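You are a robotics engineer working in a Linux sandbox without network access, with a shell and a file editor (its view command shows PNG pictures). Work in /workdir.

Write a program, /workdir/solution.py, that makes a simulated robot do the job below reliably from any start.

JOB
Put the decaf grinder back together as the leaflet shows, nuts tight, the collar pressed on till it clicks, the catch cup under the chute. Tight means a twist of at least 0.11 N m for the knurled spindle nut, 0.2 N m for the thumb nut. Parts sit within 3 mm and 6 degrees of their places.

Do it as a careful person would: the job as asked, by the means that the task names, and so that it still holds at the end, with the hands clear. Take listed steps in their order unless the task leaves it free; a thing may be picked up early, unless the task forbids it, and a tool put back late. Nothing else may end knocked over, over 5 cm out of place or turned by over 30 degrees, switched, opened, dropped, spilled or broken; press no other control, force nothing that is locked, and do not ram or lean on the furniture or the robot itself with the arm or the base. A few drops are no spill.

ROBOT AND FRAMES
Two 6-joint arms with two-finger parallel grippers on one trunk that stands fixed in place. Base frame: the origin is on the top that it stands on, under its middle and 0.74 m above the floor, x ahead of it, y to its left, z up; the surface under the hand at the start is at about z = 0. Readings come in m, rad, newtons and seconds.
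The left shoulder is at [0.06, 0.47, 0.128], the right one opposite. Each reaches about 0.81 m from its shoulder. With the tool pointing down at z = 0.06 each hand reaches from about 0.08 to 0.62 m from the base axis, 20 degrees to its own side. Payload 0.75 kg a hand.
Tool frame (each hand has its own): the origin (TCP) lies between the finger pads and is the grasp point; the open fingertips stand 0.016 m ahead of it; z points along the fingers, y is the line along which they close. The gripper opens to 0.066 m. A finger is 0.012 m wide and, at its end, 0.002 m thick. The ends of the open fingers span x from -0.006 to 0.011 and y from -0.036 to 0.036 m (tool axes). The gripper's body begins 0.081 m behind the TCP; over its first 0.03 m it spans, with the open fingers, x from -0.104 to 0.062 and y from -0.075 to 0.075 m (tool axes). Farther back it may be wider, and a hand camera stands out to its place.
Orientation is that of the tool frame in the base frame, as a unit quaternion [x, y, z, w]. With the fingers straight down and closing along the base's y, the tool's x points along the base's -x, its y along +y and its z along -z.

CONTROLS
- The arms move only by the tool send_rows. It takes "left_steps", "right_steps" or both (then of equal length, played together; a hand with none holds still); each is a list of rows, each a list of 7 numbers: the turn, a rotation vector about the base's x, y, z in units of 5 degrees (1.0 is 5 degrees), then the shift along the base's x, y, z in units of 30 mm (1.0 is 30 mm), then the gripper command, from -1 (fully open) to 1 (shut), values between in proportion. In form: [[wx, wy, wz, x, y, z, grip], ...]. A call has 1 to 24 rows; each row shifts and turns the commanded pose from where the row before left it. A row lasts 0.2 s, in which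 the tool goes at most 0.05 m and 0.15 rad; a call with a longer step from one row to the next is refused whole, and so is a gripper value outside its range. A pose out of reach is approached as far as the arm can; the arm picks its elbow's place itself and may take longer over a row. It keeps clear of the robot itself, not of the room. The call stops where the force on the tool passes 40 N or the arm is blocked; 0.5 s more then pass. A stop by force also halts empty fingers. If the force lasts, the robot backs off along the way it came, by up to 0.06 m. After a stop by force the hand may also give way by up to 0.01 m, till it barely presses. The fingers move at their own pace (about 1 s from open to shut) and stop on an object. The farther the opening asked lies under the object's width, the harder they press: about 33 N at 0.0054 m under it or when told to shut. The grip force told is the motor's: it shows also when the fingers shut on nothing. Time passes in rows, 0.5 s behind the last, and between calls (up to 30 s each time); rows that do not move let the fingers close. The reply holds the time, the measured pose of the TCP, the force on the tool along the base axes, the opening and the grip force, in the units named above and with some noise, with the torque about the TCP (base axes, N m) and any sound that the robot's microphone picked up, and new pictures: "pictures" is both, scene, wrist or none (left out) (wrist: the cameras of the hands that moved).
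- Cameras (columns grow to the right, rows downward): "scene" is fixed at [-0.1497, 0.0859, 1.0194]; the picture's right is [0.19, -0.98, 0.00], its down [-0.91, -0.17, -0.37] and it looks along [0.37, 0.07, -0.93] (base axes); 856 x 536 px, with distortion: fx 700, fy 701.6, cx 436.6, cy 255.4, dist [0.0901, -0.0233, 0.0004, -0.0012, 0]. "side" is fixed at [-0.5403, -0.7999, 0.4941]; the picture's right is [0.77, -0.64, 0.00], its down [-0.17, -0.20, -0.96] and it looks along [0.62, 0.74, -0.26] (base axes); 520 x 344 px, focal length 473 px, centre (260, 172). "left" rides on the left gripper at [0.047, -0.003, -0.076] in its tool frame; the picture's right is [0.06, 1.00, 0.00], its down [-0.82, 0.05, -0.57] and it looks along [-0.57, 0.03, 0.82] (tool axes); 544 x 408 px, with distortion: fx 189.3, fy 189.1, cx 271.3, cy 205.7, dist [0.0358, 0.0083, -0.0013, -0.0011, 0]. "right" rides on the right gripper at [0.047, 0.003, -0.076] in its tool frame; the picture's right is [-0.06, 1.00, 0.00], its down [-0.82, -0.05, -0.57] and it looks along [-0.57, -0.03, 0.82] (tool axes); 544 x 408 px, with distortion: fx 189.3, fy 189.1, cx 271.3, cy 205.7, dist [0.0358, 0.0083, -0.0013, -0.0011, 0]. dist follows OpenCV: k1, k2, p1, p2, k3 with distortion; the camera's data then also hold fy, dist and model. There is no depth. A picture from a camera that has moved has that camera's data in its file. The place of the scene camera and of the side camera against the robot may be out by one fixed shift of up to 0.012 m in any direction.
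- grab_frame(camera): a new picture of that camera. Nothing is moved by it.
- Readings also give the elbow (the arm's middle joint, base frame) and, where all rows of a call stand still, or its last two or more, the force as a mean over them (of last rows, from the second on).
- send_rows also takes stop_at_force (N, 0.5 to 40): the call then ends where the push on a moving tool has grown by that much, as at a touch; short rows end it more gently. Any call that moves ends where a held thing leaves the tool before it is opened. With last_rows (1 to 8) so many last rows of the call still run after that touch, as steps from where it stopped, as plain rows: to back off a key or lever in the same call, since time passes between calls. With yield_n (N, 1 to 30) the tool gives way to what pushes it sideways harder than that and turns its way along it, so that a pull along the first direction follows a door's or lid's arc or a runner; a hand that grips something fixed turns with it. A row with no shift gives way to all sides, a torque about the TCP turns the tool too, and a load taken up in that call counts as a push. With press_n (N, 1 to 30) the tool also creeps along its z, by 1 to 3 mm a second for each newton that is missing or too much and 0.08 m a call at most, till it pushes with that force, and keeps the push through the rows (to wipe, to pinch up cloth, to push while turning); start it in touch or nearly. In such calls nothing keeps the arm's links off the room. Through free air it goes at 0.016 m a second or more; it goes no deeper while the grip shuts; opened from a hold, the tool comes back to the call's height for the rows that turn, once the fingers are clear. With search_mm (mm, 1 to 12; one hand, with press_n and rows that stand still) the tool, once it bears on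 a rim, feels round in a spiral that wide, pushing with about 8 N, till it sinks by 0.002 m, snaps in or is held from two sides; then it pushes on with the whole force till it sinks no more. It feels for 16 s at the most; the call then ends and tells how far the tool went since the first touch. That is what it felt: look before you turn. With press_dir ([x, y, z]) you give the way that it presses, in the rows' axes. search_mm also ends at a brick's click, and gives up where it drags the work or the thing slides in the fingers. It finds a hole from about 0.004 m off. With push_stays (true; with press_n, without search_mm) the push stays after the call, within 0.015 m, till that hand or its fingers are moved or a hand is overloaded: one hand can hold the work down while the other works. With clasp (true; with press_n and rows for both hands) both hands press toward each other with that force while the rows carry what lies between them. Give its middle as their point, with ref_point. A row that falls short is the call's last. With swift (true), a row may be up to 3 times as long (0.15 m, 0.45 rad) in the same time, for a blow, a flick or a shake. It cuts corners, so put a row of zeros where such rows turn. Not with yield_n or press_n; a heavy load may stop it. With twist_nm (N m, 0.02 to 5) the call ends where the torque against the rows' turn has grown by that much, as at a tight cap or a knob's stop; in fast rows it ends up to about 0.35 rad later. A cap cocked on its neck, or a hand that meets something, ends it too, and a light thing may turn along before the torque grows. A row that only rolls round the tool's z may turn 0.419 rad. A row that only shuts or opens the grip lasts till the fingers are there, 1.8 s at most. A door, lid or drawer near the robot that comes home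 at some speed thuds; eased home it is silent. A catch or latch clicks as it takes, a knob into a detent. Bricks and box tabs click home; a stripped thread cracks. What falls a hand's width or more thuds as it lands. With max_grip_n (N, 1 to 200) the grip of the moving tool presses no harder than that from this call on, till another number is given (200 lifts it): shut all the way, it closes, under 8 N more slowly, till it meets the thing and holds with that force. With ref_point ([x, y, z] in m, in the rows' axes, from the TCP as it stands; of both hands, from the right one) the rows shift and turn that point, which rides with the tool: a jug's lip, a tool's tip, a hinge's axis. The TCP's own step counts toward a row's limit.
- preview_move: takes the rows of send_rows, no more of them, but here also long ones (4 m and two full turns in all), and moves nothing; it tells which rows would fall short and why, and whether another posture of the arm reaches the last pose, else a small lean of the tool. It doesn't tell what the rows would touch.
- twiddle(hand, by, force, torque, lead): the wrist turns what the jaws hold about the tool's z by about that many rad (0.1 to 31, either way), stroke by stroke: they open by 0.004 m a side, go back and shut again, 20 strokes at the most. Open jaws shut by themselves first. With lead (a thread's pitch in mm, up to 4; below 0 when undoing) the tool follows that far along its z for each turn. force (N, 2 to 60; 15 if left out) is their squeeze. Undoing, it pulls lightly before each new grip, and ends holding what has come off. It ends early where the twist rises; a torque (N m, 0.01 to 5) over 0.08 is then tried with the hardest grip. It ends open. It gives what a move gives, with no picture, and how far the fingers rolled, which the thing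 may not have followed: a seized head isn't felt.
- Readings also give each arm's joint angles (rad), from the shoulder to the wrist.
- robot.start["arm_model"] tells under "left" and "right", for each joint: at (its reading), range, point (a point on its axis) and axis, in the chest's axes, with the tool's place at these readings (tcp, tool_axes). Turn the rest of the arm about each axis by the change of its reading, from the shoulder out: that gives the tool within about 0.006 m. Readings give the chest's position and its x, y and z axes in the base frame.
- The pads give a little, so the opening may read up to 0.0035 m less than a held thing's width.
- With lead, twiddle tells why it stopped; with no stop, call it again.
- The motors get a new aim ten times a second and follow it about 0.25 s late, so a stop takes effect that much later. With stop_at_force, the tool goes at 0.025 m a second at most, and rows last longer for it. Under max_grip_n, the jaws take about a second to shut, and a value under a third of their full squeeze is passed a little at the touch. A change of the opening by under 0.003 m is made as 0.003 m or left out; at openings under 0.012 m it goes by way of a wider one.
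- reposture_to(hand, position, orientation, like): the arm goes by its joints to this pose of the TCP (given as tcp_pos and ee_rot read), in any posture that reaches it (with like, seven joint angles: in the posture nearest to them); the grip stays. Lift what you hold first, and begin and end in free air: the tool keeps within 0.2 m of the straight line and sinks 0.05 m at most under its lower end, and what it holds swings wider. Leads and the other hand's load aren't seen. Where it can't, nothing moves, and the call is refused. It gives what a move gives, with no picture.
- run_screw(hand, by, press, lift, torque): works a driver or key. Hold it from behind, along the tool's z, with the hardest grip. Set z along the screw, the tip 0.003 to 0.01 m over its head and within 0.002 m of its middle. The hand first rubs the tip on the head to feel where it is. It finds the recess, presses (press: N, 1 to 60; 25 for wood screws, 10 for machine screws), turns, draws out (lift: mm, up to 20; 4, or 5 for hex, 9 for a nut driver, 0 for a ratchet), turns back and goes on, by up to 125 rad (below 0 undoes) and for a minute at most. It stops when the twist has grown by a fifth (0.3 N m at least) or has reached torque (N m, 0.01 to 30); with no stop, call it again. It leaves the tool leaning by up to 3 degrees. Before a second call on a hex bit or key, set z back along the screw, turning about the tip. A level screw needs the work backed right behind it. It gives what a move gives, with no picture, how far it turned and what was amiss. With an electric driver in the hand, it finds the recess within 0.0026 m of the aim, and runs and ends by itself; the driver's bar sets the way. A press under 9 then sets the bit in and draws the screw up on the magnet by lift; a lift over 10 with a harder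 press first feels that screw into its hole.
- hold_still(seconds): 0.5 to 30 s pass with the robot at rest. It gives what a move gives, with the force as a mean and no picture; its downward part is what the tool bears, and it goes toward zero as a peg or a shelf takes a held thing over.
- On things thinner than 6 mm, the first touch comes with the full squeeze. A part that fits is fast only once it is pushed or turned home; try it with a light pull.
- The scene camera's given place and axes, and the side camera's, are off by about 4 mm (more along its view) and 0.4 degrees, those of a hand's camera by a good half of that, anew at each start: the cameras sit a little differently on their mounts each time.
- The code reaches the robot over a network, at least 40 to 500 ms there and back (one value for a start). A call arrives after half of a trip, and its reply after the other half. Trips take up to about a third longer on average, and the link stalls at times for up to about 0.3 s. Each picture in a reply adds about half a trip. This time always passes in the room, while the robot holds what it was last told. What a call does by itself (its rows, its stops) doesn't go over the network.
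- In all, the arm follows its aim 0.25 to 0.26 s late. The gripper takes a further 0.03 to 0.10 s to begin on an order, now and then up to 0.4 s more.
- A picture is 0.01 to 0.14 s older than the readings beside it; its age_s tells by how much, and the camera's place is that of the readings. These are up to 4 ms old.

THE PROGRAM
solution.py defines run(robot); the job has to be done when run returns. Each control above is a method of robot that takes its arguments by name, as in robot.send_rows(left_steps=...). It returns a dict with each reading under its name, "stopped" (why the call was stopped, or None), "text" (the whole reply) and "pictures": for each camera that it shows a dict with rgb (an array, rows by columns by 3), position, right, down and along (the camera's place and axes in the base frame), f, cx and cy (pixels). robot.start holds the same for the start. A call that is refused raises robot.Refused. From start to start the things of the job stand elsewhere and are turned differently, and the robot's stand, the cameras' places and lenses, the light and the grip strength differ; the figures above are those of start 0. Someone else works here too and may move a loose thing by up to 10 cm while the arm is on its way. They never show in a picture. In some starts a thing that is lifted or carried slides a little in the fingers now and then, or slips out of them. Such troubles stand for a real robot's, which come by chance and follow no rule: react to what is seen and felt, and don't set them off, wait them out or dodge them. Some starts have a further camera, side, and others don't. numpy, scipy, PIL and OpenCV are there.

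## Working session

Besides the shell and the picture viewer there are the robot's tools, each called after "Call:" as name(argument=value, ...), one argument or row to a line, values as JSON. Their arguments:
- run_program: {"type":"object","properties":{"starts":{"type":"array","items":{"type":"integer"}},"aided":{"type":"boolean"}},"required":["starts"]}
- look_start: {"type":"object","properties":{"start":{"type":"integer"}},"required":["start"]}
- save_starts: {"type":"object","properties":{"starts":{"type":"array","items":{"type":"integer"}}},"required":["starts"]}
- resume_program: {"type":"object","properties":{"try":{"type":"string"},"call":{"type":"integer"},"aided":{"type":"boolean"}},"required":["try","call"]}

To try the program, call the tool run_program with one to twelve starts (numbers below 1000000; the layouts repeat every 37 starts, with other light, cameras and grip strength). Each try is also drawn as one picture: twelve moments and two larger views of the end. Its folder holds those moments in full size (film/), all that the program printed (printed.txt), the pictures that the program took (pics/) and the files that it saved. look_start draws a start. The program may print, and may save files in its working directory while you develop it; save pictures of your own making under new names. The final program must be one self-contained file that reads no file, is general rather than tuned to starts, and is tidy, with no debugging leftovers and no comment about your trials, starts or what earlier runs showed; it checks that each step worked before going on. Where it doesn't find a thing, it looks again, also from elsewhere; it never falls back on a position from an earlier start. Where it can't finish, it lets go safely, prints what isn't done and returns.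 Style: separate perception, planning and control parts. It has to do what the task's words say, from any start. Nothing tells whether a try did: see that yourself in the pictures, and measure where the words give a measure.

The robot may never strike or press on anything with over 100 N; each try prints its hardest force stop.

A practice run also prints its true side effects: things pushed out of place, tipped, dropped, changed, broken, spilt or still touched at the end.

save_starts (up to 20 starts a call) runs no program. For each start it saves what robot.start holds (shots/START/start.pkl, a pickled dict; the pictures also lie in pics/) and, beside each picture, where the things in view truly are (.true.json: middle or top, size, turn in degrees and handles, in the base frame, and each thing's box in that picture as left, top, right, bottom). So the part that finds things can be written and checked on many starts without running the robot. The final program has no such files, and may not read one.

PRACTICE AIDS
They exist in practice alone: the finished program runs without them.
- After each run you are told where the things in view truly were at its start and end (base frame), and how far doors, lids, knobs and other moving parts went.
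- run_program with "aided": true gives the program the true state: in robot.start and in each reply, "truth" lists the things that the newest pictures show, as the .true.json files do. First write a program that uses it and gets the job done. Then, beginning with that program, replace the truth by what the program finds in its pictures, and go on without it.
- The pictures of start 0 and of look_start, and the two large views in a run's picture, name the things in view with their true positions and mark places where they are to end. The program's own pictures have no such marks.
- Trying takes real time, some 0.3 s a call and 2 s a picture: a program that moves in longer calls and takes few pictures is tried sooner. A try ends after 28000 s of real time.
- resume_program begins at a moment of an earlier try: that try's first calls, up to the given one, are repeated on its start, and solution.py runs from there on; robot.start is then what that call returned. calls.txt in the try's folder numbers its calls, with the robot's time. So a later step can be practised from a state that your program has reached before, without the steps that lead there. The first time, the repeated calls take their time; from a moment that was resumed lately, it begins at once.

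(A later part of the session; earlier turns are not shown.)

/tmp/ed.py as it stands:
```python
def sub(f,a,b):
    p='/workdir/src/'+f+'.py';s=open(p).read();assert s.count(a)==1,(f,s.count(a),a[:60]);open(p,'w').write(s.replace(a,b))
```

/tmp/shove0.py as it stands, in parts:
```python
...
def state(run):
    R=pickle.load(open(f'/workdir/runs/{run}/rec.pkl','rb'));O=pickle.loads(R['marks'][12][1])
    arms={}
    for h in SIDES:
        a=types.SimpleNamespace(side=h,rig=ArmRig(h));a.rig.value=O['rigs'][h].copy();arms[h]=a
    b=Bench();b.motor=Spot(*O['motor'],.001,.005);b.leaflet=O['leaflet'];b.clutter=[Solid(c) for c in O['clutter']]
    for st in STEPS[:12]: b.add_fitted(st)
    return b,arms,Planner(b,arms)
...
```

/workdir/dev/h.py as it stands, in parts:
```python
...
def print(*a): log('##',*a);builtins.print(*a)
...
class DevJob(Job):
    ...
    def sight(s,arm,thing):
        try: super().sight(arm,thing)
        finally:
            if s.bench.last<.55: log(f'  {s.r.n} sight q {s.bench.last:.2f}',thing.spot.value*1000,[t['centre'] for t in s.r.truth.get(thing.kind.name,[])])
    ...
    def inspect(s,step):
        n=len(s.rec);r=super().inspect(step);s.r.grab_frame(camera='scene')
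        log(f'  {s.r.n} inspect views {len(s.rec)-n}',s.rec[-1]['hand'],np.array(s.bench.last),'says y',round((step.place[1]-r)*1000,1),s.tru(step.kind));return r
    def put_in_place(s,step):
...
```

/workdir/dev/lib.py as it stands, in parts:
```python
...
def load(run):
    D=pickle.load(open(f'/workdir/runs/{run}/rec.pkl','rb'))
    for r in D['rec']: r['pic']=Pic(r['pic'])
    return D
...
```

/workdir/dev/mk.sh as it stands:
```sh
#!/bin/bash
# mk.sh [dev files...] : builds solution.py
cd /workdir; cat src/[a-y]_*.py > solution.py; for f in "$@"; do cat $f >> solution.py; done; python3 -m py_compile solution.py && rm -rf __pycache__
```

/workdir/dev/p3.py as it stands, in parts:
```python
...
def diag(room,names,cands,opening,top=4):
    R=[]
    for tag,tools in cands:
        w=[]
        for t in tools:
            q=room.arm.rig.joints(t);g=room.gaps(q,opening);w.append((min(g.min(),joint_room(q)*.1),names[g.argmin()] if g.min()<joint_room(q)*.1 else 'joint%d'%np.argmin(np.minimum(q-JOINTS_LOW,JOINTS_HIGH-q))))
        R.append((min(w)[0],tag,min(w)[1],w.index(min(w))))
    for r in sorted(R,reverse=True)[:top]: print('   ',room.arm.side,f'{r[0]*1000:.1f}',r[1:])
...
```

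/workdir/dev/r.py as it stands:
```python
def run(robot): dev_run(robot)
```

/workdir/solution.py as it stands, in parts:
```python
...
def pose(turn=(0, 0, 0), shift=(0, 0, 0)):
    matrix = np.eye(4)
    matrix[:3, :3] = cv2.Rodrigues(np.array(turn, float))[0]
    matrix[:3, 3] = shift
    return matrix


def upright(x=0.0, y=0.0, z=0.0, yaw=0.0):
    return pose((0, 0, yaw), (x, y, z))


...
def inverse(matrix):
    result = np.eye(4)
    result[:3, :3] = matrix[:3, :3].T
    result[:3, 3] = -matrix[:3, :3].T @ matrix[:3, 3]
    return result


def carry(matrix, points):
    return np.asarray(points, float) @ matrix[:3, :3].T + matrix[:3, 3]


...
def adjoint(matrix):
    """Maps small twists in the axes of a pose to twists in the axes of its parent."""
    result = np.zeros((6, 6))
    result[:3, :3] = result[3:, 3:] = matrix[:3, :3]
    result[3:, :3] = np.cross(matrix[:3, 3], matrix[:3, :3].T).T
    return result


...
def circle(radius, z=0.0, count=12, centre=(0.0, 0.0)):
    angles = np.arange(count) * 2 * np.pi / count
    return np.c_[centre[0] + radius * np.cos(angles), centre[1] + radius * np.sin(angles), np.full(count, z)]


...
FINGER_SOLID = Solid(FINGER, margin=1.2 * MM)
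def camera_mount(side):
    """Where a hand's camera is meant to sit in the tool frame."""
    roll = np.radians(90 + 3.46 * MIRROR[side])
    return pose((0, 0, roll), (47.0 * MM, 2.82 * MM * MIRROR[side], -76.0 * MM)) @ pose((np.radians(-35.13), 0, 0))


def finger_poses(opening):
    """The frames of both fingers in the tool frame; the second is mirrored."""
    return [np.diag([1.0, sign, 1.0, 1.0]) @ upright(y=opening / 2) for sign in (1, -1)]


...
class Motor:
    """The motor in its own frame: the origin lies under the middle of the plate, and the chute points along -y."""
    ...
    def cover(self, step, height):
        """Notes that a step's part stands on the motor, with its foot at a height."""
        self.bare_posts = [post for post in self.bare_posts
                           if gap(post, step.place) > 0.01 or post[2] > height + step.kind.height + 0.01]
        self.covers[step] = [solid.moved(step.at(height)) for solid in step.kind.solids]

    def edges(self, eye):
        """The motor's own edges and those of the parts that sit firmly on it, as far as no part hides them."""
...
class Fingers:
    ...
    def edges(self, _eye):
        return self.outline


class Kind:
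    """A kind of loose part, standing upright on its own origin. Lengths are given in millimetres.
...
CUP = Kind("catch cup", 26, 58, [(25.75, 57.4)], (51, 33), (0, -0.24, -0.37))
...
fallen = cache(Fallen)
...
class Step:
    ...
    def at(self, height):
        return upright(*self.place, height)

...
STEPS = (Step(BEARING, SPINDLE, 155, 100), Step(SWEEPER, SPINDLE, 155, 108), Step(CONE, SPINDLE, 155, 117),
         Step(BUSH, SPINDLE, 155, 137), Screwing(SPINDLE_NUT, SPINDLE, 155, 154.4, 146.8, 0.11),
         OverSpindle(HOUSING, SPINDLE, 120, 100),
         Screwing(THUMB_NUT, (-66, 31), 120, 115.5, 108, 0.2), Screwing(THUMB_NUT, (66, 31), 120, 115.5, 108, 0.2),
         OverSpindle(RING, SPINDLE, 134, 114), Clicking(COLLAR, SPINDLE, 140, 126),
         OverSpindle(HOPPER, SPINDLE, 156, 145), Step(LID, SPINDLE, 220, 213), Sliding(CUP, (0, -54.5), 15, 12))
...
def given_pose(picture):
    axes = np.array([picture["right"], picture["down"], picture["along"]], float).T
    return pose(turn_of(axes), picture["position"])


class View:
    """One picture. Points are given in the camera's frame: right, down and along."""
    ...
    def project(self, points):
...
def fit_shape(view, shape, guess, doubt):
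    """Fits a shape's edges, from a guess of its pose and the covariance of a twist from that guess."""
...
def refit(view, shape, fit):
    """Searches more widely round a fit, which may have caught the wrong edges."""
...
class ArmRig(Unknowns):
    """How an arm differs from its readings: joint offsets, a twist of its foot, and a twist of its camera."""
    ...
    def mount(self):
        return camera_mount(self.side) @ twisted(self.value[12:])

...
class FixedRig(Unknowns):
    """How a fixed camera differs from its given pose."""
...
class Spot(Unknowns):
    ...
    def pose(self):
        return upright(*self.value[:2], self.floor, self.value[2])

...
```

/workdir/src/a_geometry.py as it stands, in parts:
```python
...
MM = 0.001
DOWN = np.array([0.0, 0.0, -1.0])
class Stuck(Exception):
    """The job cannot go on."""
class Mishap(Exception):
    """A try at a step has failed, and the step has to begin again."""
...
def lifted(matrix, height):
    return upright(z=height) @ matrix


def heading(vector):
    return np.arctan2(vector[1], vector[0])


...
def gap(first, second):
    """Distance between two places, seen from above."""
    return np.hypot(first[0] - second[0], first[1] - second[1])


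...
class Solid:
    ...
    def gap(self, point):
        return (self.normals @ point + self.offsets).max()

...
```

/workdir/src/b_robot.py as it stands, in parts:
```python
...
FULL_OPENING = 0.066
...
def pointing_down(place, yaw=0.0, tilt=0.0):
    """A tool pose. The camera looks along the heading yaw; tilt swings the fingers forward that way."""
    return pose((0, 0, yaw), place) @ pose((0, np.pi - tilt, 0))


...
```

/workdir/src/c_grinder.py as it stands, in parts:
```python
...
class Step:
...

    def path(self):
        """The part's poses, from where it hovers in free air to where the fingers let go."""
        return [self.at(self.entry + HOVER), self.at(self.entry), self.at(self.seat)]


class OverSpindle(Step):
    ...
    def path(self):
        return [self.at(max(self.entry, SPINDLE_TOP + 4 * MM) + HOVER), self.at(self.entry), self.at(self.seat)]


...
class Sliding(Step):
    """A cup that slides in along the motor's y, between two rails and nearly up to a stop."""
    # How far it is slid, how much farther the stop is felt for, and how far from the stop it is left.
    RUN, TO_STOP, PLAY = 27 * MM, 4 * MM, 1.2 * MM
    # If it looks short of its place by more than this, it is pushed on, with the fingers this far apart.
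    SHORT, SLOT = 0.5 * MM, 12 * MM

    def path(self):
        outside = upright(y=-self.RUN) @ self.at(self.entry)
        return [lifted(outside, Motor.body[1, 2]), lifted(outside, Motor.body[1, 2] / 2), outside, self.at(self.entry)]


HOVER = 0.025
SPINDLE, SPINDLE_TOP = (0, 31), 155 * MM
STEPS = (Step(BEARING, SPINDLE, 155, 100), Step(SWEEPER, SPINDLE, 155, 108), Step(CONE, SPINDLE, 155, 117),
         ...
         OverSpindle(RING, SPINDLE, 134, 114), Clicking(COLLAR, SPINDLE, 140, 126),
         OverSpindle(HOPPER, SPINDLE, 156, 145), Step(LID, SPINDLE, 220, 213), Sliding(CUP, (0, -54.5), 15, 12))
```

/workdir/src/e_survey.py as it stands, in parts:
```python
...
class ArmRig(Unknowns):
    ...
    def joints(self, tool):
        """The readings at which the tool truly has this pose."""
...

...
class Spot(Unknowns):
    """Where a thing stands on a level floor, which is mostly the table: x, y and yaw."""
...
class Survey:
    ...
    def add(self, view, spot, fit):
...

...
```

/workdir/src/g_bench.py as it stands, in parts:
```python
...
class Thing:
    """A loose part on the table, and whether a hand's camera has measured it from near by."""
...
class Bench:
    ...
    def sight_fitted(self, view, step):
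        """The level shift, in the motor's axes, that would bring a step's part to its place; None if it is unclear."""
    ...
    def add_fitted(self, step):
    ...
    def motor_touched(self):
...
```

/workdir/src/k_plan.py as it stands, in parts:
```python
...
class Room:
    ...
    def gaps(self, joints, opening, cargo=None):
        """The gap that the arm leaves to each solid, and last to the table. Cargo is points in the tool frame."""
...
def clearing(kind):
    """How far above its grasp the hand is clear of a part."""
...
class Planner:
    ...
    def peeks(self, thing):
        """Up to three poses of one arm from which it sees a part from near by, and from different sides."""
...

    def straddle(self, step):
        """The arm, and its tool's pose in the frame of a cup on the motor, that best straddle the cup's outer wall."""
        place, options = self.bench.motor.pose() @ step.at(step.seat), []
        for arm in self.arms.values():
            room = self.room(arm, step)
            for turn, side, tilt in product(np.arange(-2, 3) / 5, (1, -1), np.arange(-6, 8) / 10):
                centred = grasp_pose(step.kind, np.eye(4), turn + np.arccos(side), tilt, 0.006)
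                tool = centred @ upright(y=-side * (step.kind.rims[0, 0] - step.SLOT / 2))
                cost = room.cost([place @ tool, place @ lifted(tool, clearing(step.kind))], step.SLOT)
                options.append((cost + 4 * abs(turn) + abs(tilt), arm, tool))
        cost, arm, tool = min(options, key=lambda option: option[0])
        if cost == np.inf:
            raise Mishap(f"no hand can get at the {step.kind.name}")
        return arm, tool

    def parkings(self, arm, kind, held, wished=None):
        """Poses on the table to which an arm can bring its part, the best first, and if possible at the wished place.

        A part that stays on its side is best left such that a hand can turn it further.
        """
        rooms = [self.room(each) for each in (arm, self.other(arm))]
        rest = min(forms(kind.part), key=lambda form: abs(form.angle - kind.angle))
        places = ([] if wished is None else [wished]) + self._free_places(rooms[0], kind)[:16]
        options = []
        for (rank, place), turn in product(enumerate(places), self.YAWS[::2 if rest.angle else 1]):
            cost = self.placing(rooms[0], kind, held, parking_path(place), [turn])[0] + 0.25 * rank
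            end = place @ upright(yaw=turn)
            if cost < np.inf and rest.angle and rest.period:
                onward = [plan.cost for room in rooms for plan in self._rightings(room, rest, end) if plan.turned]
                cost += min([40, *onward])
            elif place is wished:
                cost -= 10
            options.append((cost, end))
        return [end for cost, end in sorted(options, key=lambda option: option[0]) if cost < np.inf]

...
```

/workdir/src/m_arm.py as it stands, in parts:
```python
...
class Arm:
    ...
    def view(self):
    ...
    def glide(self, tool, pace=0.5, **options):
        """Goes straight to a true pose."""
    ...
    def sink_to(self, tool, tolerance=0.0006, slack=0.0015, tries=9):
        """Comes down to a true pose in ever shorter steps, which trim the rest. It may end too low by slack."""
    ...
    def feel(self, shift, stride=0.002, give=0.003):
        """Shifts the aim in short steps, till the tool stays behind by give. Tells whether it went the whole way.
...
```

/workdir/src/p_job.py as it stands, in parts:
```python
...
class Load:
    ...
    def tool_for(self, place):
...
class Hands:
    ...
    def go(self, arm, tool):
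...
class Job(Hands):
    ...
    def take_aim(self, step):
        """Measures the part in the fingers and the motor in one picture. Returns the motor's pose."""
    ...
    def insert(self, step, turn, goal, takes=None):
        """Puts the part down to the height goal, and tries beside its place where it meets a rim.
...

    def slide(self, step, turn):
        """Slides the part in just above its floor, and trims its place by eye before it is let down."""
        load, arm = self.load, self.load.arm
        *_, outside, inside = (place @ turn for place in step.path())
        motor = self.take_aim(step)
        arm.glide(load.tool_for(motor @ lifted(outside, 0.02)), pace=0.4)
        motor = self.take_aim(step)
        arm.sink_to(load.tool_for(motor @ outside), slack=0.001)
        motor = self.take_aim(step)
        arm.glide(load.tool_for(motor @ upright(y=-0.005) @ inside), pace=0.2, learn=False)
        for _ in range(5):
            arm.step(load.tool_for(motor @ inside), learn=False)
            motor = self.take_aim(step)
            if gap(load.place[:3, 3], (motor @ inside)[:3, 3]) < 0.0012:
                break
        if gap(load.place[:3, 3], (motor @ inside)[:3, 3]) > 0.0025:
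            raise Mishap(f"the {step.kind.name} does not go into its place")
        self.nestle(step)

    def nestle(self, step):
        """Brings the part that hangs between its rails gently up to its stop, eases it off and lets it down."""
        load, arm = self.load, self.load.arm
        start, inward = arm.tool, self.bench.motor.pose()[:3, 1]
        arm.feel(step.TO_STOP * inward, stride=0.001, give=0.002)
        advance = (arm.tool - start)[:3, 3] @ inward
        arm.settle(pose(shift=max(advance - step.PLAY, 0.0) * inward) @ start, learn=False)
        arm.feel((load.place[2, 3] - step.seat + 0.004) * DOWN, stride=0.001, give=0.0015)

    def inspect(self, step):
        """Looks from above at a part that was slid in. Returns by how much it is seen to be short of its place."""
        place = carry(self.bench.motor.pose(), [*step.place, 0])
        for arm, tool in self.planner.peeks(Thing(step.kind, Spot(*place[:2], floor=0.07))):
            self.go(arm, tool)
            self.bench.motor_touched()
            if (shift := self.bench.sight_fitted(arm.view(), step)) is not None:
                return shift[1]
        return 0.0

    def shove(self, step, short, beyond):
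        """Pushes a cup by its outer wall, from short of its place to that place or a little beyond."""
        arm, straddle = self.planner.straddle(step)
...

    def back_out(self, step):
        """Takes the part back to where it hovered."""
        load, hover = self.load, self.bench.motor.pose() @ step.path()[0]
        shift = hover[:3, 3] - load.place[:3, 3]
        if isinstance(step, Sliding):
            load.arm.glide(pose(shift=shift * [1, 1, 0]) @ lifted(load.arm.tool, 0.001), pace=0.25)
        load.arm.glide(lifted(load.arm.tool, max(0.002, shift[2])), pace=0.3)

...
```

View /tmp/m.png

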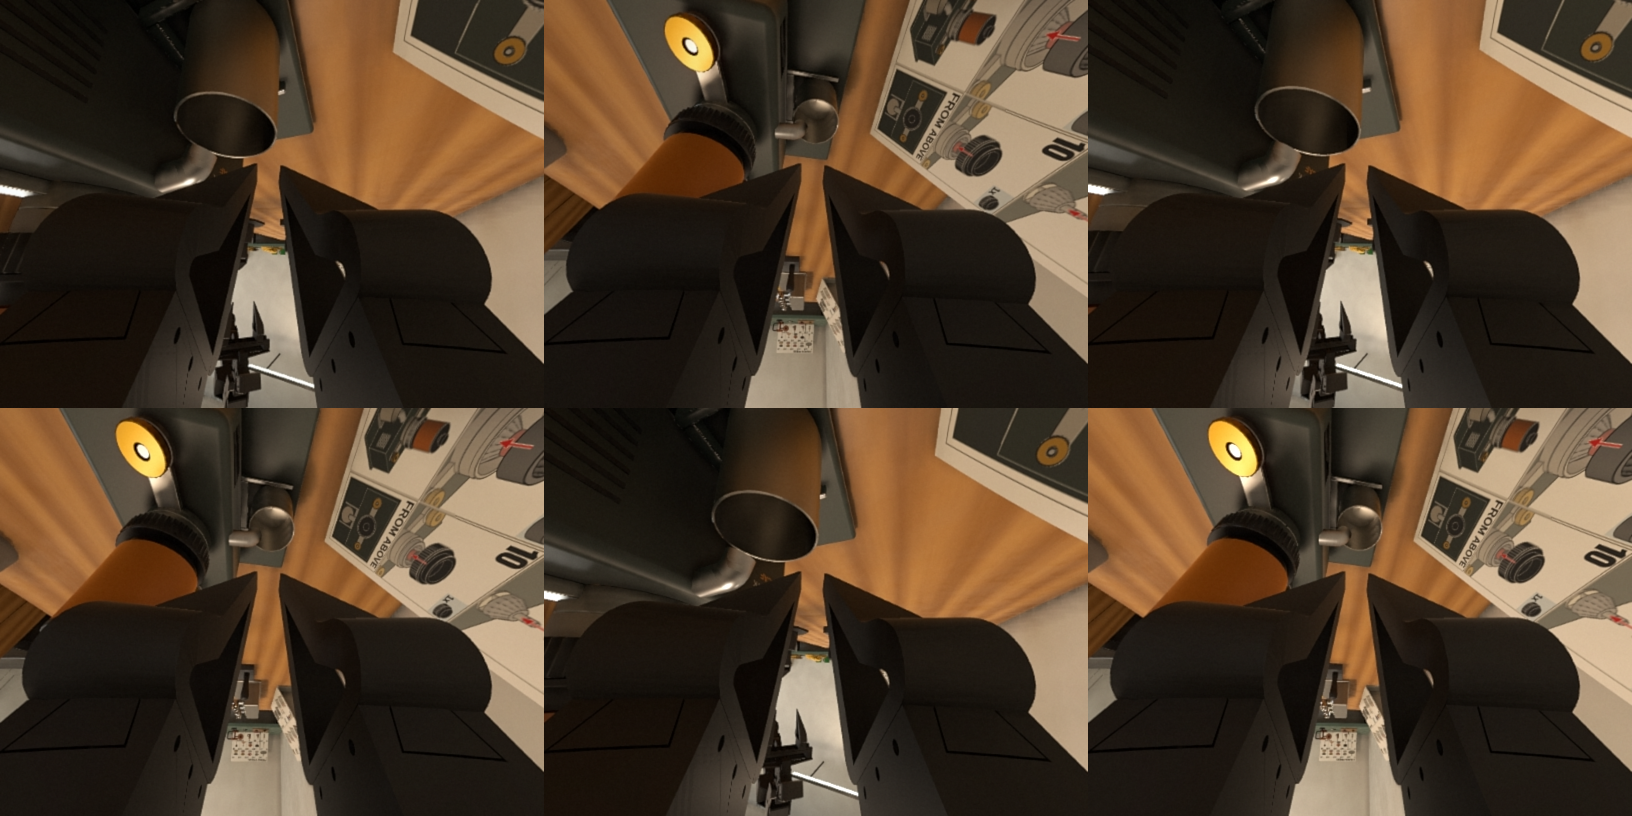

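```bash
cd /workdir; export OMP_NUM_THREADS=1 OPENBLAS_NUM_THREADS=1; cat src/e_survey.py | sed -n 1,135p; cat > /tmp/insp0.py <<'EOF'
import pickle,glob
out=[]
for f in sorted(glob.glob('/workdir/runs/0[345]*/rec.pkl')):
    try: R=pickle.load(open(f,'rb'))
    except Exception: continue
    recs=R['rec']
    for i,r in enumerate(recs):
        if r['tag'].startswith('inspect') and r['truth'].get('catch cup') and r['truth']['catch cup'][0]['call']==r['call']:
            out.append((f.split('/')[-2],r))
pickle.dump(out,open('/tmp/insp.pkl','wb'));print(len(out),len({n for n,_ in out}))
print(out[-1][1]['truth']['catch cup'],out[-1][1]['truth']['grinder motor'])
EOF
python3 /tmp/insp0.py
```

```text
# ======================================================================================================================
# Perception: where the hands, cameras and things truly are
# ======================================================================================================================

class Unknowns:
    """Some numbers that the survey estimates, with a first guess and its standard deviations."""

    def __init__(self, guess, spread):
        self.guess, self.spread = np.array(guess, float), np.array(spread, float)
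        self.value = self.guess.copy()


class ArmRig(Unknowns):
    """How an arm differs from its readings: joint offsets, a twist of its foot, and a twist of its camera."""

    def __init__(self, side):
        super().__init__(np.zeros(18), [0.015, 0.012, 0.015, 0.04, 0.04, 0.04, 0.006, 0.006, 0.001, 0.005, 0.005, 0.005,
                                        0.004, 0.004, 0.004, 0.0025, 0.0025, 0.0025])
        self.side = side

    def _foot(self):
        return pose(shift=SHOULDER[self.side]) @ twisted(self.value[6:12]) @ pose(shift=-SHOULDER[self.side])

    def mount(self):
        return camera_mount(self.side) @ twisted(self.value[12:])

    def tool(self, joints):
        """The true tool pose at these readings."""
        return self._foot() @ forward(self.side, joints + self.value[:6])

    def joints(self, tool):
        """The readings at which the tool truly has this pose."""
        return backward(self.side, inverse(self._foot()) @ tool) - self.value[:6]

    def camera(self, joints):
        """The true camera pose, and the twist in its own axes that each unknown gives it."""
        tool, twists = joint_twists(self.side, joints + self.value[:6])
        mount = self.mount()
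        from_foot = adjoint(inverse(tool @ mount) @ pose(shift=SHOULDER[self.side]))
        return self._foot() @ tool @ mount, np.c_[adjoint(inverse(mount)) @ twists, from_foot, np.eye(6)]


class FixedRig(Unknowns):
    """How a fixed camera differs from its given pose."""

    def __init__(self):
        super().__init__(np.zeros(6), [0.008] * 3 + [0.008] * 3)

    def camera(self, given):
        return given @ twisted(self.value), np.eye(6)


class Spot(Unknowns):
    """Where a thing stands on a level floor, which is mostly the table: x, y and yaw."""

    def __init__(self, x, y, yaw=0.0, spread=0.012, yaw_spread=0.06, floor=0.0):
        super().__init__([x, y, yaw], [spread, spread, yaw_spread])
        self.floor = floor

    def pose(self):
        return upright(*self.value[:2], self.floor, self.value[2])

    def slopes(self):
        slopes = np.zeros((6, 3))
        slopes[3:5, :2], slopes[2, 2] = self.pose()[:2, :2].T, 1.0
        return slopes


class Survey:
    """Robust least squares over everything that the cameras have measured."""
    JITTER = np.diag(np.square([0.0012] * 3 + [0.0002, 0.0002, 0.0004]))

    def __init__(self):
        self.sightings = []
        self.columns, self.covariance = {}, np.zeros((0, 0))

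    def _enrol(self, rig, spot):
        for unknowns in (rig, spot):
            if unknowns is not None and unknowns not in self.columns:
                start = len(self.covariance)
                self.columns[unknowns] = slice(start, start + len(unknowns.value))
                self.covariance = np.pad(self.covariance, (0, len(unknowns.value)))
                self.covariance[start:, start:] = np.diag(unknowns.spread ** 2)

    def _expect(self, rig, posture, spot):
        """The pose of a spot (or, for None, of the tool) in a camera's frame, and its slopes to all unknowns."""
        slopes = np.zeros((6, len(self.covariance)))
        if spot is None:
            place, camera_slopes = inverse(rig.mount()), np.eye(6, 18, 12)
        else:
            camera, camera_slopes = rig.camera(posture)
            place = inverse(camera) @ spot.pose()
            slopes[:, self.columns[spot]] = spot.slopes()
        slopes[:, self.columns[rig]] = -adjoint(inverse(place)) @ camera_slopes
        return place, slopes

    def _jitter(self, place):
        into_shape = adjoint(inverse(place))
        return into_shape @ self.JITTER @ into_shape.T

    def measure(self, view, shape, spot):
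        """Fits a shape where the survey expects it."""
        self._enrol(view.rig, spot)
        place, slopes = self._expect(view.rig, view.posture, spot)
        return fit_shape(view, shape, place, slopes @ self.covariance @ slopes.T + self._jitter(place))

    def best_of(self, view, shape, spots):
        """The best fit of a shape at any of these spots, and that spot."""
        return max(((self.measure(view, shape, spot), spot) for spot in spots), key=lambda pair: pair[0].quality)

    def add(self, view, spot, fit):
        seen, information = fit.measurement(self._jitter(fit.place))
        self.sightings.append((view.rig, view.posture, spot, fit.place, information, seen))
        self.solve()

    def solve(self):
        self.columns, self.covariance = {}, np.zeros((0, 0))
        for rig, _, spot, *_ in self.sightings:
            self._enrol(rig, spot)
        prior = 1 / np.diag(self.covariance)
        for turn in range(4):
            normal = np.diag(prior)
            pull = prior * np.concatenate([unknowns.guess - unknowns.value for unknowns in self.columns])
            for age, (rig, posture, spot, measured, information, seen) in enumerate(self.sightings[::-1]):
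                place, slopes = self._expect(rig, posture, spot)
                miss = seen - twist_between(measured, place)
                weight = 1.0 if age == turn == 0 else 1 / (1 + miss @ information @ miss / 25)
                normal += weight * slopes.T @ information @ slopes
                pull += weight * slopes.T @ information @ miss
            self.covariance = np.linalg.inv(normal)
            step = self.covariance @ pull
            for unknowns, columns in self.columns.items():
                unknowns.value += step[columns]
18 11
[{'name': 'catch cup', 'centre': [0.439, 0.154, 0.041], 'size': [0.052, 0.052, 0.058], 'yaw': -22.0, 'tilt': 0, 'foot_top_z': [0.012, 0.07], 'call': 79}] [{'name': 'grinder motor', 'centre': [0.384, 0.151, 0.078], 'size': [0.19, 0.182, 0.155], 'yaw': 94.0, 'tilt': 0, 'foot_top_z': [0.0, 0.155], 'call': 79}]
```

```bash
cd /workdir; export OMP_NUM_THREADS=1 OPENBLAS_NUM_THREADS=1; cat > /tmp/insp1.py <<'EOF'
import pickle,glob,json,re,numpy as np
exec(open('/workdir/solution.py').read().split('# ---- dev harness')[0])
np.set_printoptions(precision=1,suppress=True,linewidth=200)
shape=Motor()
for st in STEPS: shape.fitted.append(st);shape.cover(st,st.seat)
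step=STEPS[-1]
UN={'046_start626109':((379,191,177),(1.2,-56.2)),'046_start622129':((324,210,161),(-.3,-54)),'046_start389835':((380,176,-88),(-.9,-55.7)),'046_start355414':((407,236,-92),(-1,-55.6)),
'046_start530109':((385,152,95),(-1.3,-56.8)),'046_start683614':((342,159,-89),(.2,-55)),'046_start269087':((397,171,-92),(-.8,-57.8)),'046_start607496':((312,179,10),(0,-55.9)),'046_start298536':((379,186,-94),(-.3,-55.7)),'046_start323096':((331,281,96),(-.8,-54.5)),
'053_start103550':((383,163,-105),(-1.3,-53.5)),'053_start247996':((311,129,-5),(.3,-53.7)),'053_start2504':((340,218,-91),(-.8,-54)),'053_start491671':((391,74,108),(1.6,-54.9)),'053_start399043':((385,100,-92),(-1.1,-55.9)),'053_start272642':((309,172,-92),(-.5,-54)),
'053_start244281':((411,125,88),(1.7,-56.5)),'053_start140317':((362,69,-93),(2.5,-53.5)),'053_start582137':((202,56,-88),(1.2,-55.1)),'053_start84137':((389,94,85),(2,-56.6))}
def cases():
    for n,r in pickle.load(open('/tmp/insp.pkl','rb')):
        p=dict(r['pic']);p['rgb']=cv2.imdecode(p['jpg'],1);rig=ArmRig(r['hand']);rig.value=r['rig'];v=View(p,rig,r['q'])
        v.screens=[(FINGER_SOLID,inverse(rig.mount())@f) for f in finger_poses(r['opening'])]
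        T=r['truth'];m=T['grinder motor'][0];c=r['call']
        ax=[t['centre'][:2] for k in ('bean hopper','grind collar','burr housing','knobbed lid','thumb nut','ring burr') for t in T.get(k,[]) if t['call']==c and (k!='thumb nut' or len(T[k])==2)]
        Mt=upright(*m['centre'][:2],0,np.radians(m['yaw']));ax.append(carry(Mt,[0,.031,0])[:2])
        loc=Mt[:2,:2].T@(np.array(T['catch cup'][0]['centre'][:2])-np.mean(ax,axis=0))*1000+[0,31]
        f=refit(v,shape,fit_shape(v,shape,inverse(v.camera)@upright(*r['motor'][:2],0,r['motor'][2]),np.diag(np.square([.02]*3+[.003]*3))))
        yield n,v,f,loc
    for n,(m,loc) in UN.items():
        fs=sorted([f for f in glob.glob(f'/workdir/runs/{n}/pics/*.png') if 'scene' not in f and 'side' not in f],key=lambda f:int(re.findall(r'(\d+)_[a-z]+\.png',f)[0]))
        f=fs[-1];p=json.load(open(f[:-3]+'json'));p['rgb']=cv2.imread(f)[:,:,::-1];side='left' if 'left' in f else 'right'
        v=View(p,FixedRig(),given_pose(p));v.screens=[(FINGER_SOLID,inverse(camera_mount(side))@fr) for o in (.057,) for fr in finger_poses(o)]
        g=inverse(v.camera)@upright(m[0]/1e3,m[1]/1e3,0,np.radians(m[2]));A=adjoint(inverse(g))
        best=max((refit(v,shape,fit_shape(v,shape,pose(t)@g,A@np.diag(np.square([.03]*3+[.004]*3))@A.T)) for t in [(0,0,0),*(.06*np.r_[np.eye(3),-np.eye(3)])]),key=lambda f:f.quality)
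        yield n,v,best,np.array(loc)
if __name__=='__main__':
    C=[(n,v.image,v.focal,v.centre,v.distortion,v.screens,f.place,f.quality,loc) for n,v,f,loc in cases()]
    pickle.dump([(n,im,fo,ce,di,[(p) for s,p in sc],pl,q,loc) for n,im,fo,ce,di,sc,pl,q,loc in C],open('/tmp/insp2.pkl','wb'))
    for n,im,fo,ce,di,sc,pl,q,loc in C: print(n,round(q,2),loc,'eye',inverse(pl)[:3,3]*1000)
EOF
timeout 560 python3 /tmp/insp1.py
```

```text
045_start49 0.77 [  0.9 -59.8] eye [  82.9 -118.4  241.6]
045_start49 0.74 [ -0.6 -55.5] eye [  85.2 -113.9  240.5]
048_start16 0.83 [  1.  -53.1] eye [ -94.2 -103.9  241.5]
048_start47 0.8 [ -1.2 -53.1] eye [  86.1 -114.4  244.1]
048_start73 0.76 [  0.6 -57.3] eye [114.7 -38.1 272.8]
048_start73 0.77 [  0.1 -56.8] eye [112.4 -39.5 272.6]
049_start44 0.76 [  0.9 -57.9] eye [114.4 -51.6 276.6]
049_start44 0.77 [  0.7 -57. ] eye [113.2 -50.4 272.5]
049_start44 0.77 [ -1.1 -58. ] eye [112.8 -51.5 275.5]
049_start47 0.76 [ -0.9 -56.3] eye [  88.  -111.1  243.9]
049_start47 0.78 [ -0.8 -54.3] eye [  88.  -109.1  244.8]
049_start53 0.83 [  0.6 -55.2] eye [ -92.9 -105.2  241.3]
049_start73 0.74 [  0.5 -55.8] eye [115.9 -40.4 274.3]
050_start44 0.77 [ -0.2 -58.1] eye [116.8 -52.2 271.8]
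050_start44 0.74 [  0.8 -54.1] eye [114.2 -52.6 275. ]
051_start44 0.77 [  1.5 -58. ] eye [115.1 -53.4 273.6]
051_start44 0.72 [  1.5 -56. ] eye [114.2 -52.7 273.9]
052_start47 0.79 [ -0.8 -54.3] eye [  87.2 -113.3  244.5]
046_start626109 0.86 [  1.2 -56.2] eye [  96.8 -100.1  242.9]
046_start622129 0.81 [ -0.3 -54. ] eye [105.1 -69.9 242.6]
046_start389835 0.81 [ -0.9 -55.7] eye [ -93.4 -107.4  242.9]
046_start355414 0.7 [ -1.  -55.6] eye [ -50.  -152.3  238.9]
046_start530109 0.75 [ -1.3 -56.8] eye [  89.2 -117.7  240.5]
046_start683614 0.77 [  0.2 -55. ] eye [ -90.5 -104.2  243.3]
046_start269087 0.78 [ -0.8 -57.8] eye [ -88.  -117.3  248.7]
046_start607496 0.64 [  0.  -55.9] eye [-97.4 -90.9 240.5]
046_start298536 0.7 [ -0.3 -55.7] eye [ -41.8 -151.   242.7]
046_start323096 0.69 [ -0.8 -54.5] eye [  91.8 -115.6  244.7]
053_start103550 0.79 [ -1.3 -53.5] eye [ -71.2 -131.2  244.8]
053_start247996 0.78 [  0.3 -53.7] eye [ -44.5 -150.   241.7]
053_start2504 0.76 [ -0.8 -54. ] eye [ -89.8 -108.2  242.3]
053_start491671 0.94 [  1.6 -54.9] eye [101.1 -83.7 246.6]
053_start399043 0.78 [ -1.1 -55.9] eye [ -88.  -118.2  243. ]
053_start272642 0.81 [ -0.5 -54. ] eye [ -90.3 -114.8  241.9]
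053_start244281 0.76 [  1.7 -56.5] eye [115.6 -47.1 275.6]
053_start140317 0.78 [  2.5 -53.5] eye [ -88.5 -114.1  244. ]
053_start582137 0.74 [  1.2 -55.1] eye [ -95.1 -104.3  242.6]
053_start84137 0.82 [  2.  -56.6] eye [114.1 -41.7 275.9]
```

```bash
cd /workdir; export OMP_NUM_THREADS=1 OPENBLAS_NUM_THREADS=1; cat > /tmp/insp3.py <<'EOF'
import pickle,numpy as np
exec(open('/workdir/solution.py').read().split('# ---- dev harness')[0])
np.set_printoptions(precision=2,suppress=True,linewidth=200)
step=STEPS[-1];C=pickle.load(open('/tmp/insp2.pkl','rb'))
def mk(rims): return Kind('c',26,58,rims,(51,33),None)
V={'now':CUP,'26/58':mk([(26,58)]),'two':mk([(26,58),(-24.6,58)]),'25.5/58':mk([(25.5,58)]),'form':fallen(CUP,0.0)}
res={k:[] for k in V};tiles=[]
for n,im,fo,ce,di,sc,pl,q,loc in C:
    v=View.__new__(View);v.image,v.focal,v.centre,v.distortion=im,fo,ce,di;v.size=np.array(im.shape[1::-1]);v._grain={}
    v.screens=[(FINGER_SOLID,p) for p in sc]+[(b,pl) for b in Motor.blocks]
    for k,kind in V.items():
        f=fit_shape(v,kind,pl@step.at(step.seat),np.diag(np.square([0.002,0.002,0.002,0.003,0.003,0.0002])))
        s=(inverse(pl)@f.place)[:2,3]*1000;res[k].append([*(s-loc),f.quality,f.share])
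    if len(tiles)<8 and n in('048_start16','049_start53','049_start73','053_start84137','053_start140317','046_start269087','053_start2504','046_start607496'):
        c=v.project(carry(pl,[0,-.05,.06])).astype(int);S=4;t=cv2.resize(np.clip(im[c[1]-48:c[1]+48,c[0]-48:c[0]+48,::-1]*1.5,0,255).astype(np.uint8),None,fx=S,fy=S,interpolation=cv2.INTER_CUBIC)
        shape=Motor();P=np.r_[circle(.026,.070,40,loc/1000),shape.edges(inverse(pl)[:3,3])[0]]
        for p in v.project(carry(pl,P)): cv2.circle(t,tuple(np.round((p-c+48+.5)*S-.5).astype(int).tolist()),1,(0,0,255),-1)
        if t.shape[:2]==(384,384): tiles.append(t)
for k,r in res.items():
    r=np.array(r);print(k,'mean',r.mean(0),'sd',r.std(0),'max',np.abs(r[:,:2]-r[:,:2].mean(0)).max(0))
print(np.array(res['now'])[:,1].round(1))
tiles+=[tiles[0]*0]*(8-len(tiles));cv2.imwrite('/tmp/m.png',np.vstack([np.hstack(tiles[:4]),np.hstack(tiles[4:])]))
EOF
timeout 560 python3 /tmp/insp3.py
```

```text
now mean [0.22 1.22 0.86 0.76] sd [0.72 0.79 0.04 0.03] max [1.73 1.88]
26/58 mean [0.29 1.19 0.82 0.76] sd [0.72 0.8  0.08 0.03] max [1.88 1.75]
two mean [0.29 1.   0.85 0.76] sd [0.92 0.83 0.04 0.03] max [1.98 2.19]
25.5/58 mean [0.34 1.07 0.87 0.76] sd [0.88 0.79 0.04 0.03] max [2.05 2.16]
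form mean [0.34 0.27 0.6  0.86] sd [1.31 0.76 0.08 0.02] max [2.43 2.29]
[ 0.8  1.   1.6  0.7  1.4  1.3  1.5  0.7  1.3  0.3  1.3  2.2  1.6  2.2  1.7  1.9  1.6  0.3  0.1 -0.7  2.1 -0.7  1.4  1.6  2.1  1.7  0.9  0.7  1.8 -0.2  2.4  0.5  1.4  0.8  1.6  1.   2.9  1.4]
```

View /tmp/m.png

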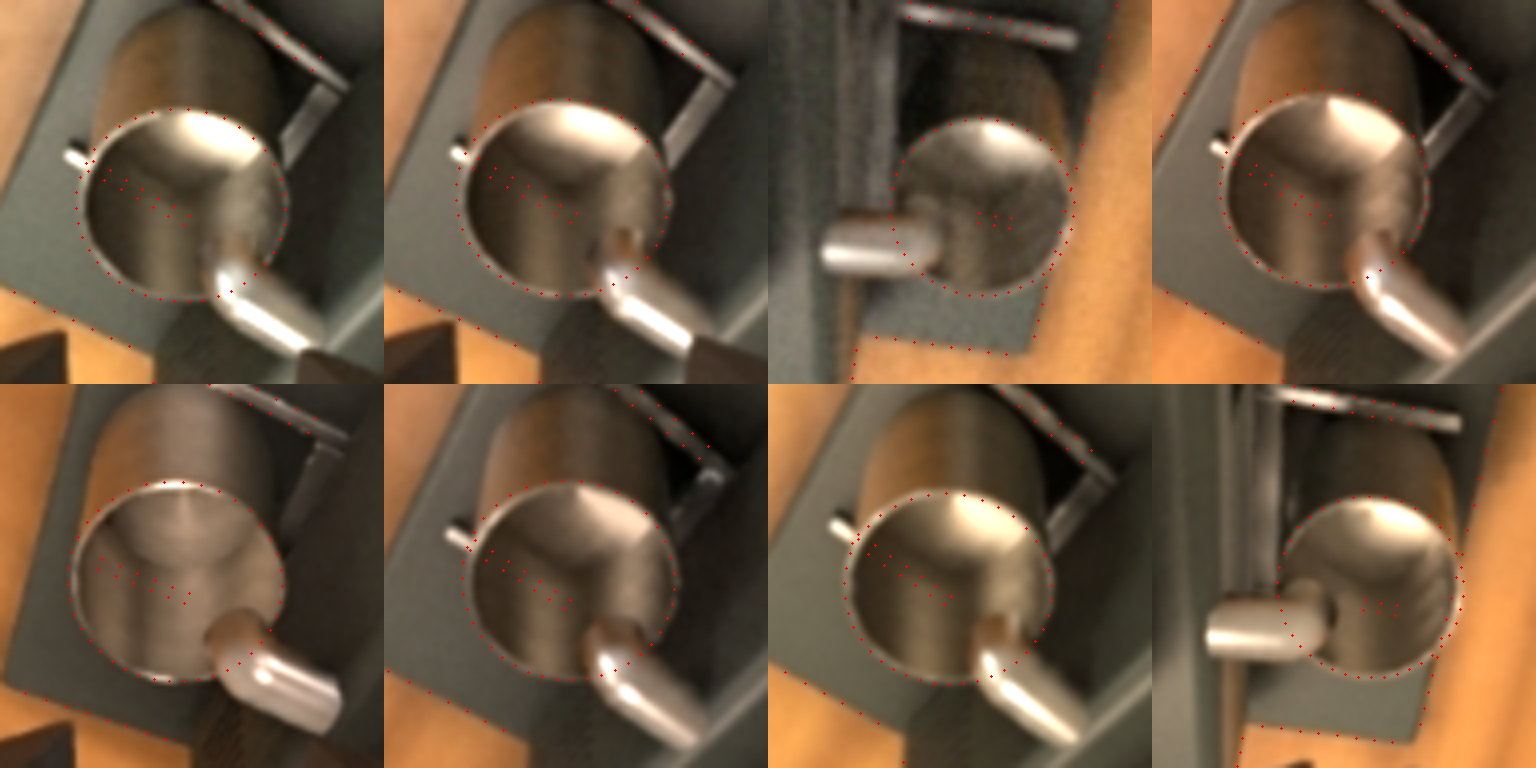

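```bash
cd /workdir; export OMP_NUM_THREADS=1 OPENBLAS_NUM_THREADS=1; rm -rf /tmp/src_bak9; cp -r src /tmp/src_bak9; cat > /tmp/e4.py <<'EOF'
import sys,re; sys.path.insert(0,'/tmp')
from ed import sub
def between(f,a,b,new):
    p=f'/workdir/src/{f}.py';s=open(p).read();i=s.index(a);j=s.index(b,i);open(p,'w').write(s[:i]+new+s[j:])
between('p_job','    def slide(self, step, turn):','    def back_out(self, step):','''    def slide(self, step, turn):
        """Slides the cup in just above its floor, as far as the hand has room for, and lets it down."""
        load, arm = self.load, self.load.arm
        outside, inside = step.path()[-2] @ turn, step.GLARE @ step.at(step.entry) @ turn
        motor = self.take_aim(step)
        arm.glide(load.tool_for(motor @ lifted(outside, 0.02)), pace=0.4)
        motor = self.take_aim(step)
        arm.sink_to(load.tool_for(motor @ outside), slack=0.001)
        motor = self.take_aim(step)
        arm.glide(load.tool_for(motor @ upright(y=-0.005) @ inside), pace=0.2, learn=False)
        for _ in range(4):
            arm.step(load.tool_for(motor @ inside), learn=False)
            motor = self.take_aim(step)
            if gap(load.place[:3, 3], (motor @ inside)[:3, 3]) < 0.0012:
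                break
        if gap(load.place[:3, 3], (motor @ inside)[:3, 3]) > 0.007:
            raise Mishap(f"the {step.kind.name} does not go between its rails")
        arm.feel((load.place[2, 3] - step.seat + 0.004) * DOWN, stride=0.001, give=0.0015)

    def inspect(self, step):
        """Looks from above at the cup between its rails. Returns the shift that it is seen to need."""
        place = carry(self.bench.motor.pose(), [*step.place, 0])
        for arm, tool in self.planner.peeks(Thing(step.kind, Spot(*place[:2], floor=0.07))):
            self.go(arm, tool)
            self.bench.motor_touched()
            if (shift := self.bench.sight_fitted(arm.view(), step)) is not None:
                return carry(step.GLARE, shift)
        return np.zeros(3)

    def shove(self, step, shift):
        """Straddles the cup's wall with the fingers, and pushes it by a shift as nearly as the room allows."""
        arm, way, straddle = self.planner.straddle(step, shift)
        motor, clear = self.bench.motor.pose(), clearing(step.kind)
        cup = Thing(step.kind, Spot(*carry(motor, [*step.place, 0] - shift)[:2], floor=step.seat))

        def tool_at(push, height=0.0):
            place = upright(*cup.spot.value[:2], step.seat + height, heading(motor[:, 0]))
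            return place @ pose(shift=push * way) @ straddle

        arm.grip = 1 - 2 * step.SLOT / FULL_OPENING
        self.go(arm, tool_at(-step.PLAY, clear))
        self.sight(arm, cup)
        arm.sink_to(tool_at(-step.PLAY, clear - 0.015), tolerance=0.001, slack=0.003)
        if arm.sink_to(tool_at(-step.PLAY), tolerance=0.001, slack=0.002) < 0.004:
            for push in [*np.arange(-MM, shift @ way - MM / 2, 1.5 * MM), shift @ way]:
                arm.step(tool_at(push), learn=False)
            if (tool_at(shift @ way) - arm.tool)[:3, 3] @ motor[:3, :3] @ way > 0.5 * MM:
                arm.step(tool_at(shift @ way), learn=False)
            arm.step(tool_at(shift @ way - step.PLAY), learn=False)
        arm.glide(lifted(arm.tool, clear), pace=0.3)

    def trim(self, step):
        """Pushes the cup nearer to its place while it is seen to be short of it, or to one side."""
        shift = self.inspect(step)
        for _ in range(3):
            if np.hypot(shift[0], max(shift[1], 0.0)) < step.NEAR:
                break
            with suppress(Mishap):
                self.shove(step, shift)
            shift = self.inspect(step)
        if np.linalg.norm(shift) > TOLERANCE:
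            raise Stuck(f"the {step.kind.name} stays {np.linalg.norm(shift) / MM:.1f} mm off its place")

''')
between('k_plan','    def straddle(self','    def parkings(self','''    def straddle(self, step, shift):
        """How a cup on the motor is best pushed by a shift, with one finger on either side of its wall.

        Returns the arm, the way of the push and the tool's pose at the touch, both in the cup's frame.
        """
        kind, options = step.kind, []
        place, wished = self.bench.motor.pose() @ step.at(step.seat), np.arctan2(-shift[0], max(shift[1], 0.0))
        for arm in self.arms.values():
            room = self.room(arm, step)
            for turn, flip, tilt in product(np.arange(-7, 8) / 5, (0, np.pi), np.arange(-4, 5) * 0.15):
                way = carry(upright(yaw=turn), [0, 1, 0])
                on_rim = way * (step.SLOT / 2 - kind.radius) + [0, 0, kind.height]
                tool = pointing_down(on_rim, turn + flip, tilt) @ upright(x=-2 * MM, z=2 * MM)
                cost = room.cost([place @ tool, place @ lifted(tool, clearing(kind))], step.SLOT, 0.0)
                options.append((cost + 6 * (turn - wished) ** 2 + abs(tilt), arm, way, tool))
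        cost, arm, way, tool = min(options, key=lambda option: option[0])
        if cost == np.inf:
            raise Mishap(f"no hand can get at the {kind.name}")
        return arm, way, tool

''')
between('c_grinder','    # How far it is slid','    def path(self):\n        outside','''    RUN = 27 * MM
    # Its bright rim shows mostly by its inner edge, so it looks shifted toward the motor by this much.
    GLARE = upright(y=1.2 * MM)
    # Unless it is this near to its place, it is pushed. The fingers then leave a slot, with play before the wall.
    NEAR, SLOT, PLAY = 1.6 * MM, 12 * MM, 3 * MM

''')
sub('c_grinder','Sliding(CUP, (0, -54.5), 15, 12)','Sliding(CUP, (0, -54.8), 15, 12)')
sub('c_grinder','HOVER = 0.025\n','HOVER, TOLERANCE = 25 * MM, 3 * MM\n')
EOF
python3 /tmp/e4.py; awk 'length>120 {print FILENAME": "FNR}' src/*.py
sed -i "s/'says y',round((step.place\[1\]-r)\*1000,1)/'says',(step.place-r[:2])*1000/" dev/h.py; dev/mk.sh dev/h.py dev/r.py
cat > /tmp/shove1.py <<'EOF'
exec(open('/tmp/shove0.py').read().split("if __name__")[0])
seen=set()
for f in sorted(glob.glob('/workdir/runs/0[34]*/rec.pkl'),reverse=True):
    run=f.split('/')[-2];lay=int(run.split('start')[1])%37
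    if lay in seen or len(seen)>15: continue
    try: b,arms,P=state(run)
    except Exception as e: continue
    seen.add(lay);b.add_fitted(step);o=[];t0=time.time()
    for sh in ((0,3),(2,2),(-2,2),(2,0),(-2,0)):
        a,way,tool=P.straddle(step,np.r_[sh,0]*MM);T=b.motor.pose()@step.at(step.seat)@tool
        o.append(f"{a.side[0]} {np.arctan2(-way[0],way[1]):.1f} t{np.arccos(-tool[2,2]):.1f} g{P.room(a,step).gaps(a.rig.joints(T),.012).min()*1000:.0f} e{a.rig.joints(T)[2]:.1f}")
    print(lay,' | '.join(o),f'{(time.time()-t0)/5:.1f}s')
EOF
timeout 550 python3 /tmp/shove1.py
```

```text
36 l -0.2 t0.6 g0 e1.2 | l -0.2 t0.6 g0 e1.2 | l -0.2 t0.6 g0 e1.2 | l -0.2 t0.6 g0 e1.2 | l -0.2 t0.6 g0 e1.2 0.3s
16 l 0.2 t0.6 g0 e2.2 | l 0.2 t0.6 g0 e2.2 | l 0.2 t0.6 g0 e2.2 | l 0.2 t0.6 g0 e2.2 | l 0.2 t0.6 g0 e2.2 0.5s
10 l -0.2 t0.6 g0 e1.6 | l -0.2 t0.6 g0 e1.6 | l -0.2 t0.6 g0 e1.6 | l -0.2 t0.6 g0 e1.6 | l -0.2 t0.6 g0 e1.6 0.3s
7 l -0.2 t0.6 g0 e1.3 | l -0.2 t0.6 g0 e1.3 | l -0.2 t0.6 g0 e1.3 | l -0.2 t0.6 g0 e1.3 | l -0.2 t0.6 g0 e1.3 0.2s
12 l -0.2 t0.6 g0 e2.0 | l -0.2 t0.6 g0 e2.0 | l -0.2 t0.6 g0 e2.0 | l -0.2 t0.6 g0 e2.0 | l -0.2 t0.6 g0 e2.0 0.3s
33 l 0.2 t0.6 g0 e1.8 | l 0.2 t0.6 g0 e1.8 | l 0.2 t0.6 g0 e1.8 | l 0.2 t0.6 g0 e1.8 | l 0.2 t0.6 g0 e1.8 0.3s
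32 l -0.2 t0.6 g0 e2.3 | l -0.2 t0.6 g0 e2.3 | l 0.2 t0.6 g0 e1.5 | l -0.2 t0.6 g0 e2.3 | l 0.2 t0.6 g0 e1.5 0.3s
31 l 0.2 t0.6 g0 e1.5 | l 0.2 t0.6 g0 e1.5 | l 0.2 t0.6 g0 e1.5 | l 0.2 t0.6 g0 e1.5 | l 0.2 t0.6 g0 e1.5 0.3s
30 l 0.2 t0.6 g0 e1.7 | l 0.2 t0.6 g0 e1.7 | l 0.2 t0.6 g0 e1.7 | l 0.2 t0.6 g0 e1.7 | l 0.2 t0.6 g0 e1.7 0.3s
15 l -0.2 t0.6 g0 e1.5 | l -0.2 t0.6 g0 e1.5 | l -0.2 t0.6 g0 e1.5 | l -0.2 t0.6 g0 e1.5 | l -0.2 t0.6 g0 e1.5 0.3s
28 r -0.2 t0.6 g0 e1.0 | r -0.2 t0.6 g0 e1.0 | l 0.2 t0.6 g0 e2.2 | r -0.2 t0.6 g0 e1.0 | l 0.2 t0.6 g0 e2.2 0.3s
25 l -0.2 t0.6 g0 e1.9 | l -0.2 t0.6 g0 e1.9 | l 0.2 t0.6 g0 e2.5 | l -0.2 t0.6 g0 e1.9 | l 0.2 t0.6 g0 e2.5 0.3s
23 l 0.2 t0.6 g0 e2.2 | l -0.2 t0.6 g0 e1.4 | l 0.2 t0.6 g0 e2.2 | l -0.2 t0.6 g0 e1.4 | l 0.2 t0.6 g0 e2.2 0.3s
20 l 0.2 t0.6 g0 e2.3 | l -0.2 t0.6 g0 e1.7 | l 0.2 t0.6 g0 e2.3 | l -0.2 t0.6 g0 e1.7 | l 0.2 t0.6 g0 e2.3 0.3s
34 l -0.2 t0.6 g0 e1.5 | l -0.2 t0.6 g0 e1.5 | l 0.2 t0.6 g0 e2.3 | l -0.2 t0.6 g0 e1.5 | l 0.2 t0.6 g0 e2.3 0.3s
29 l -0.2 t0.6 g0 e1.8 | l -0.2 t0.6 g0 e1.8 | l 0.2 t0.6 g0 e2.3 | l -0.2 t0.6 g0 e1.8 | l 0.2 t0.6 g0 e2.3 0.3s
```

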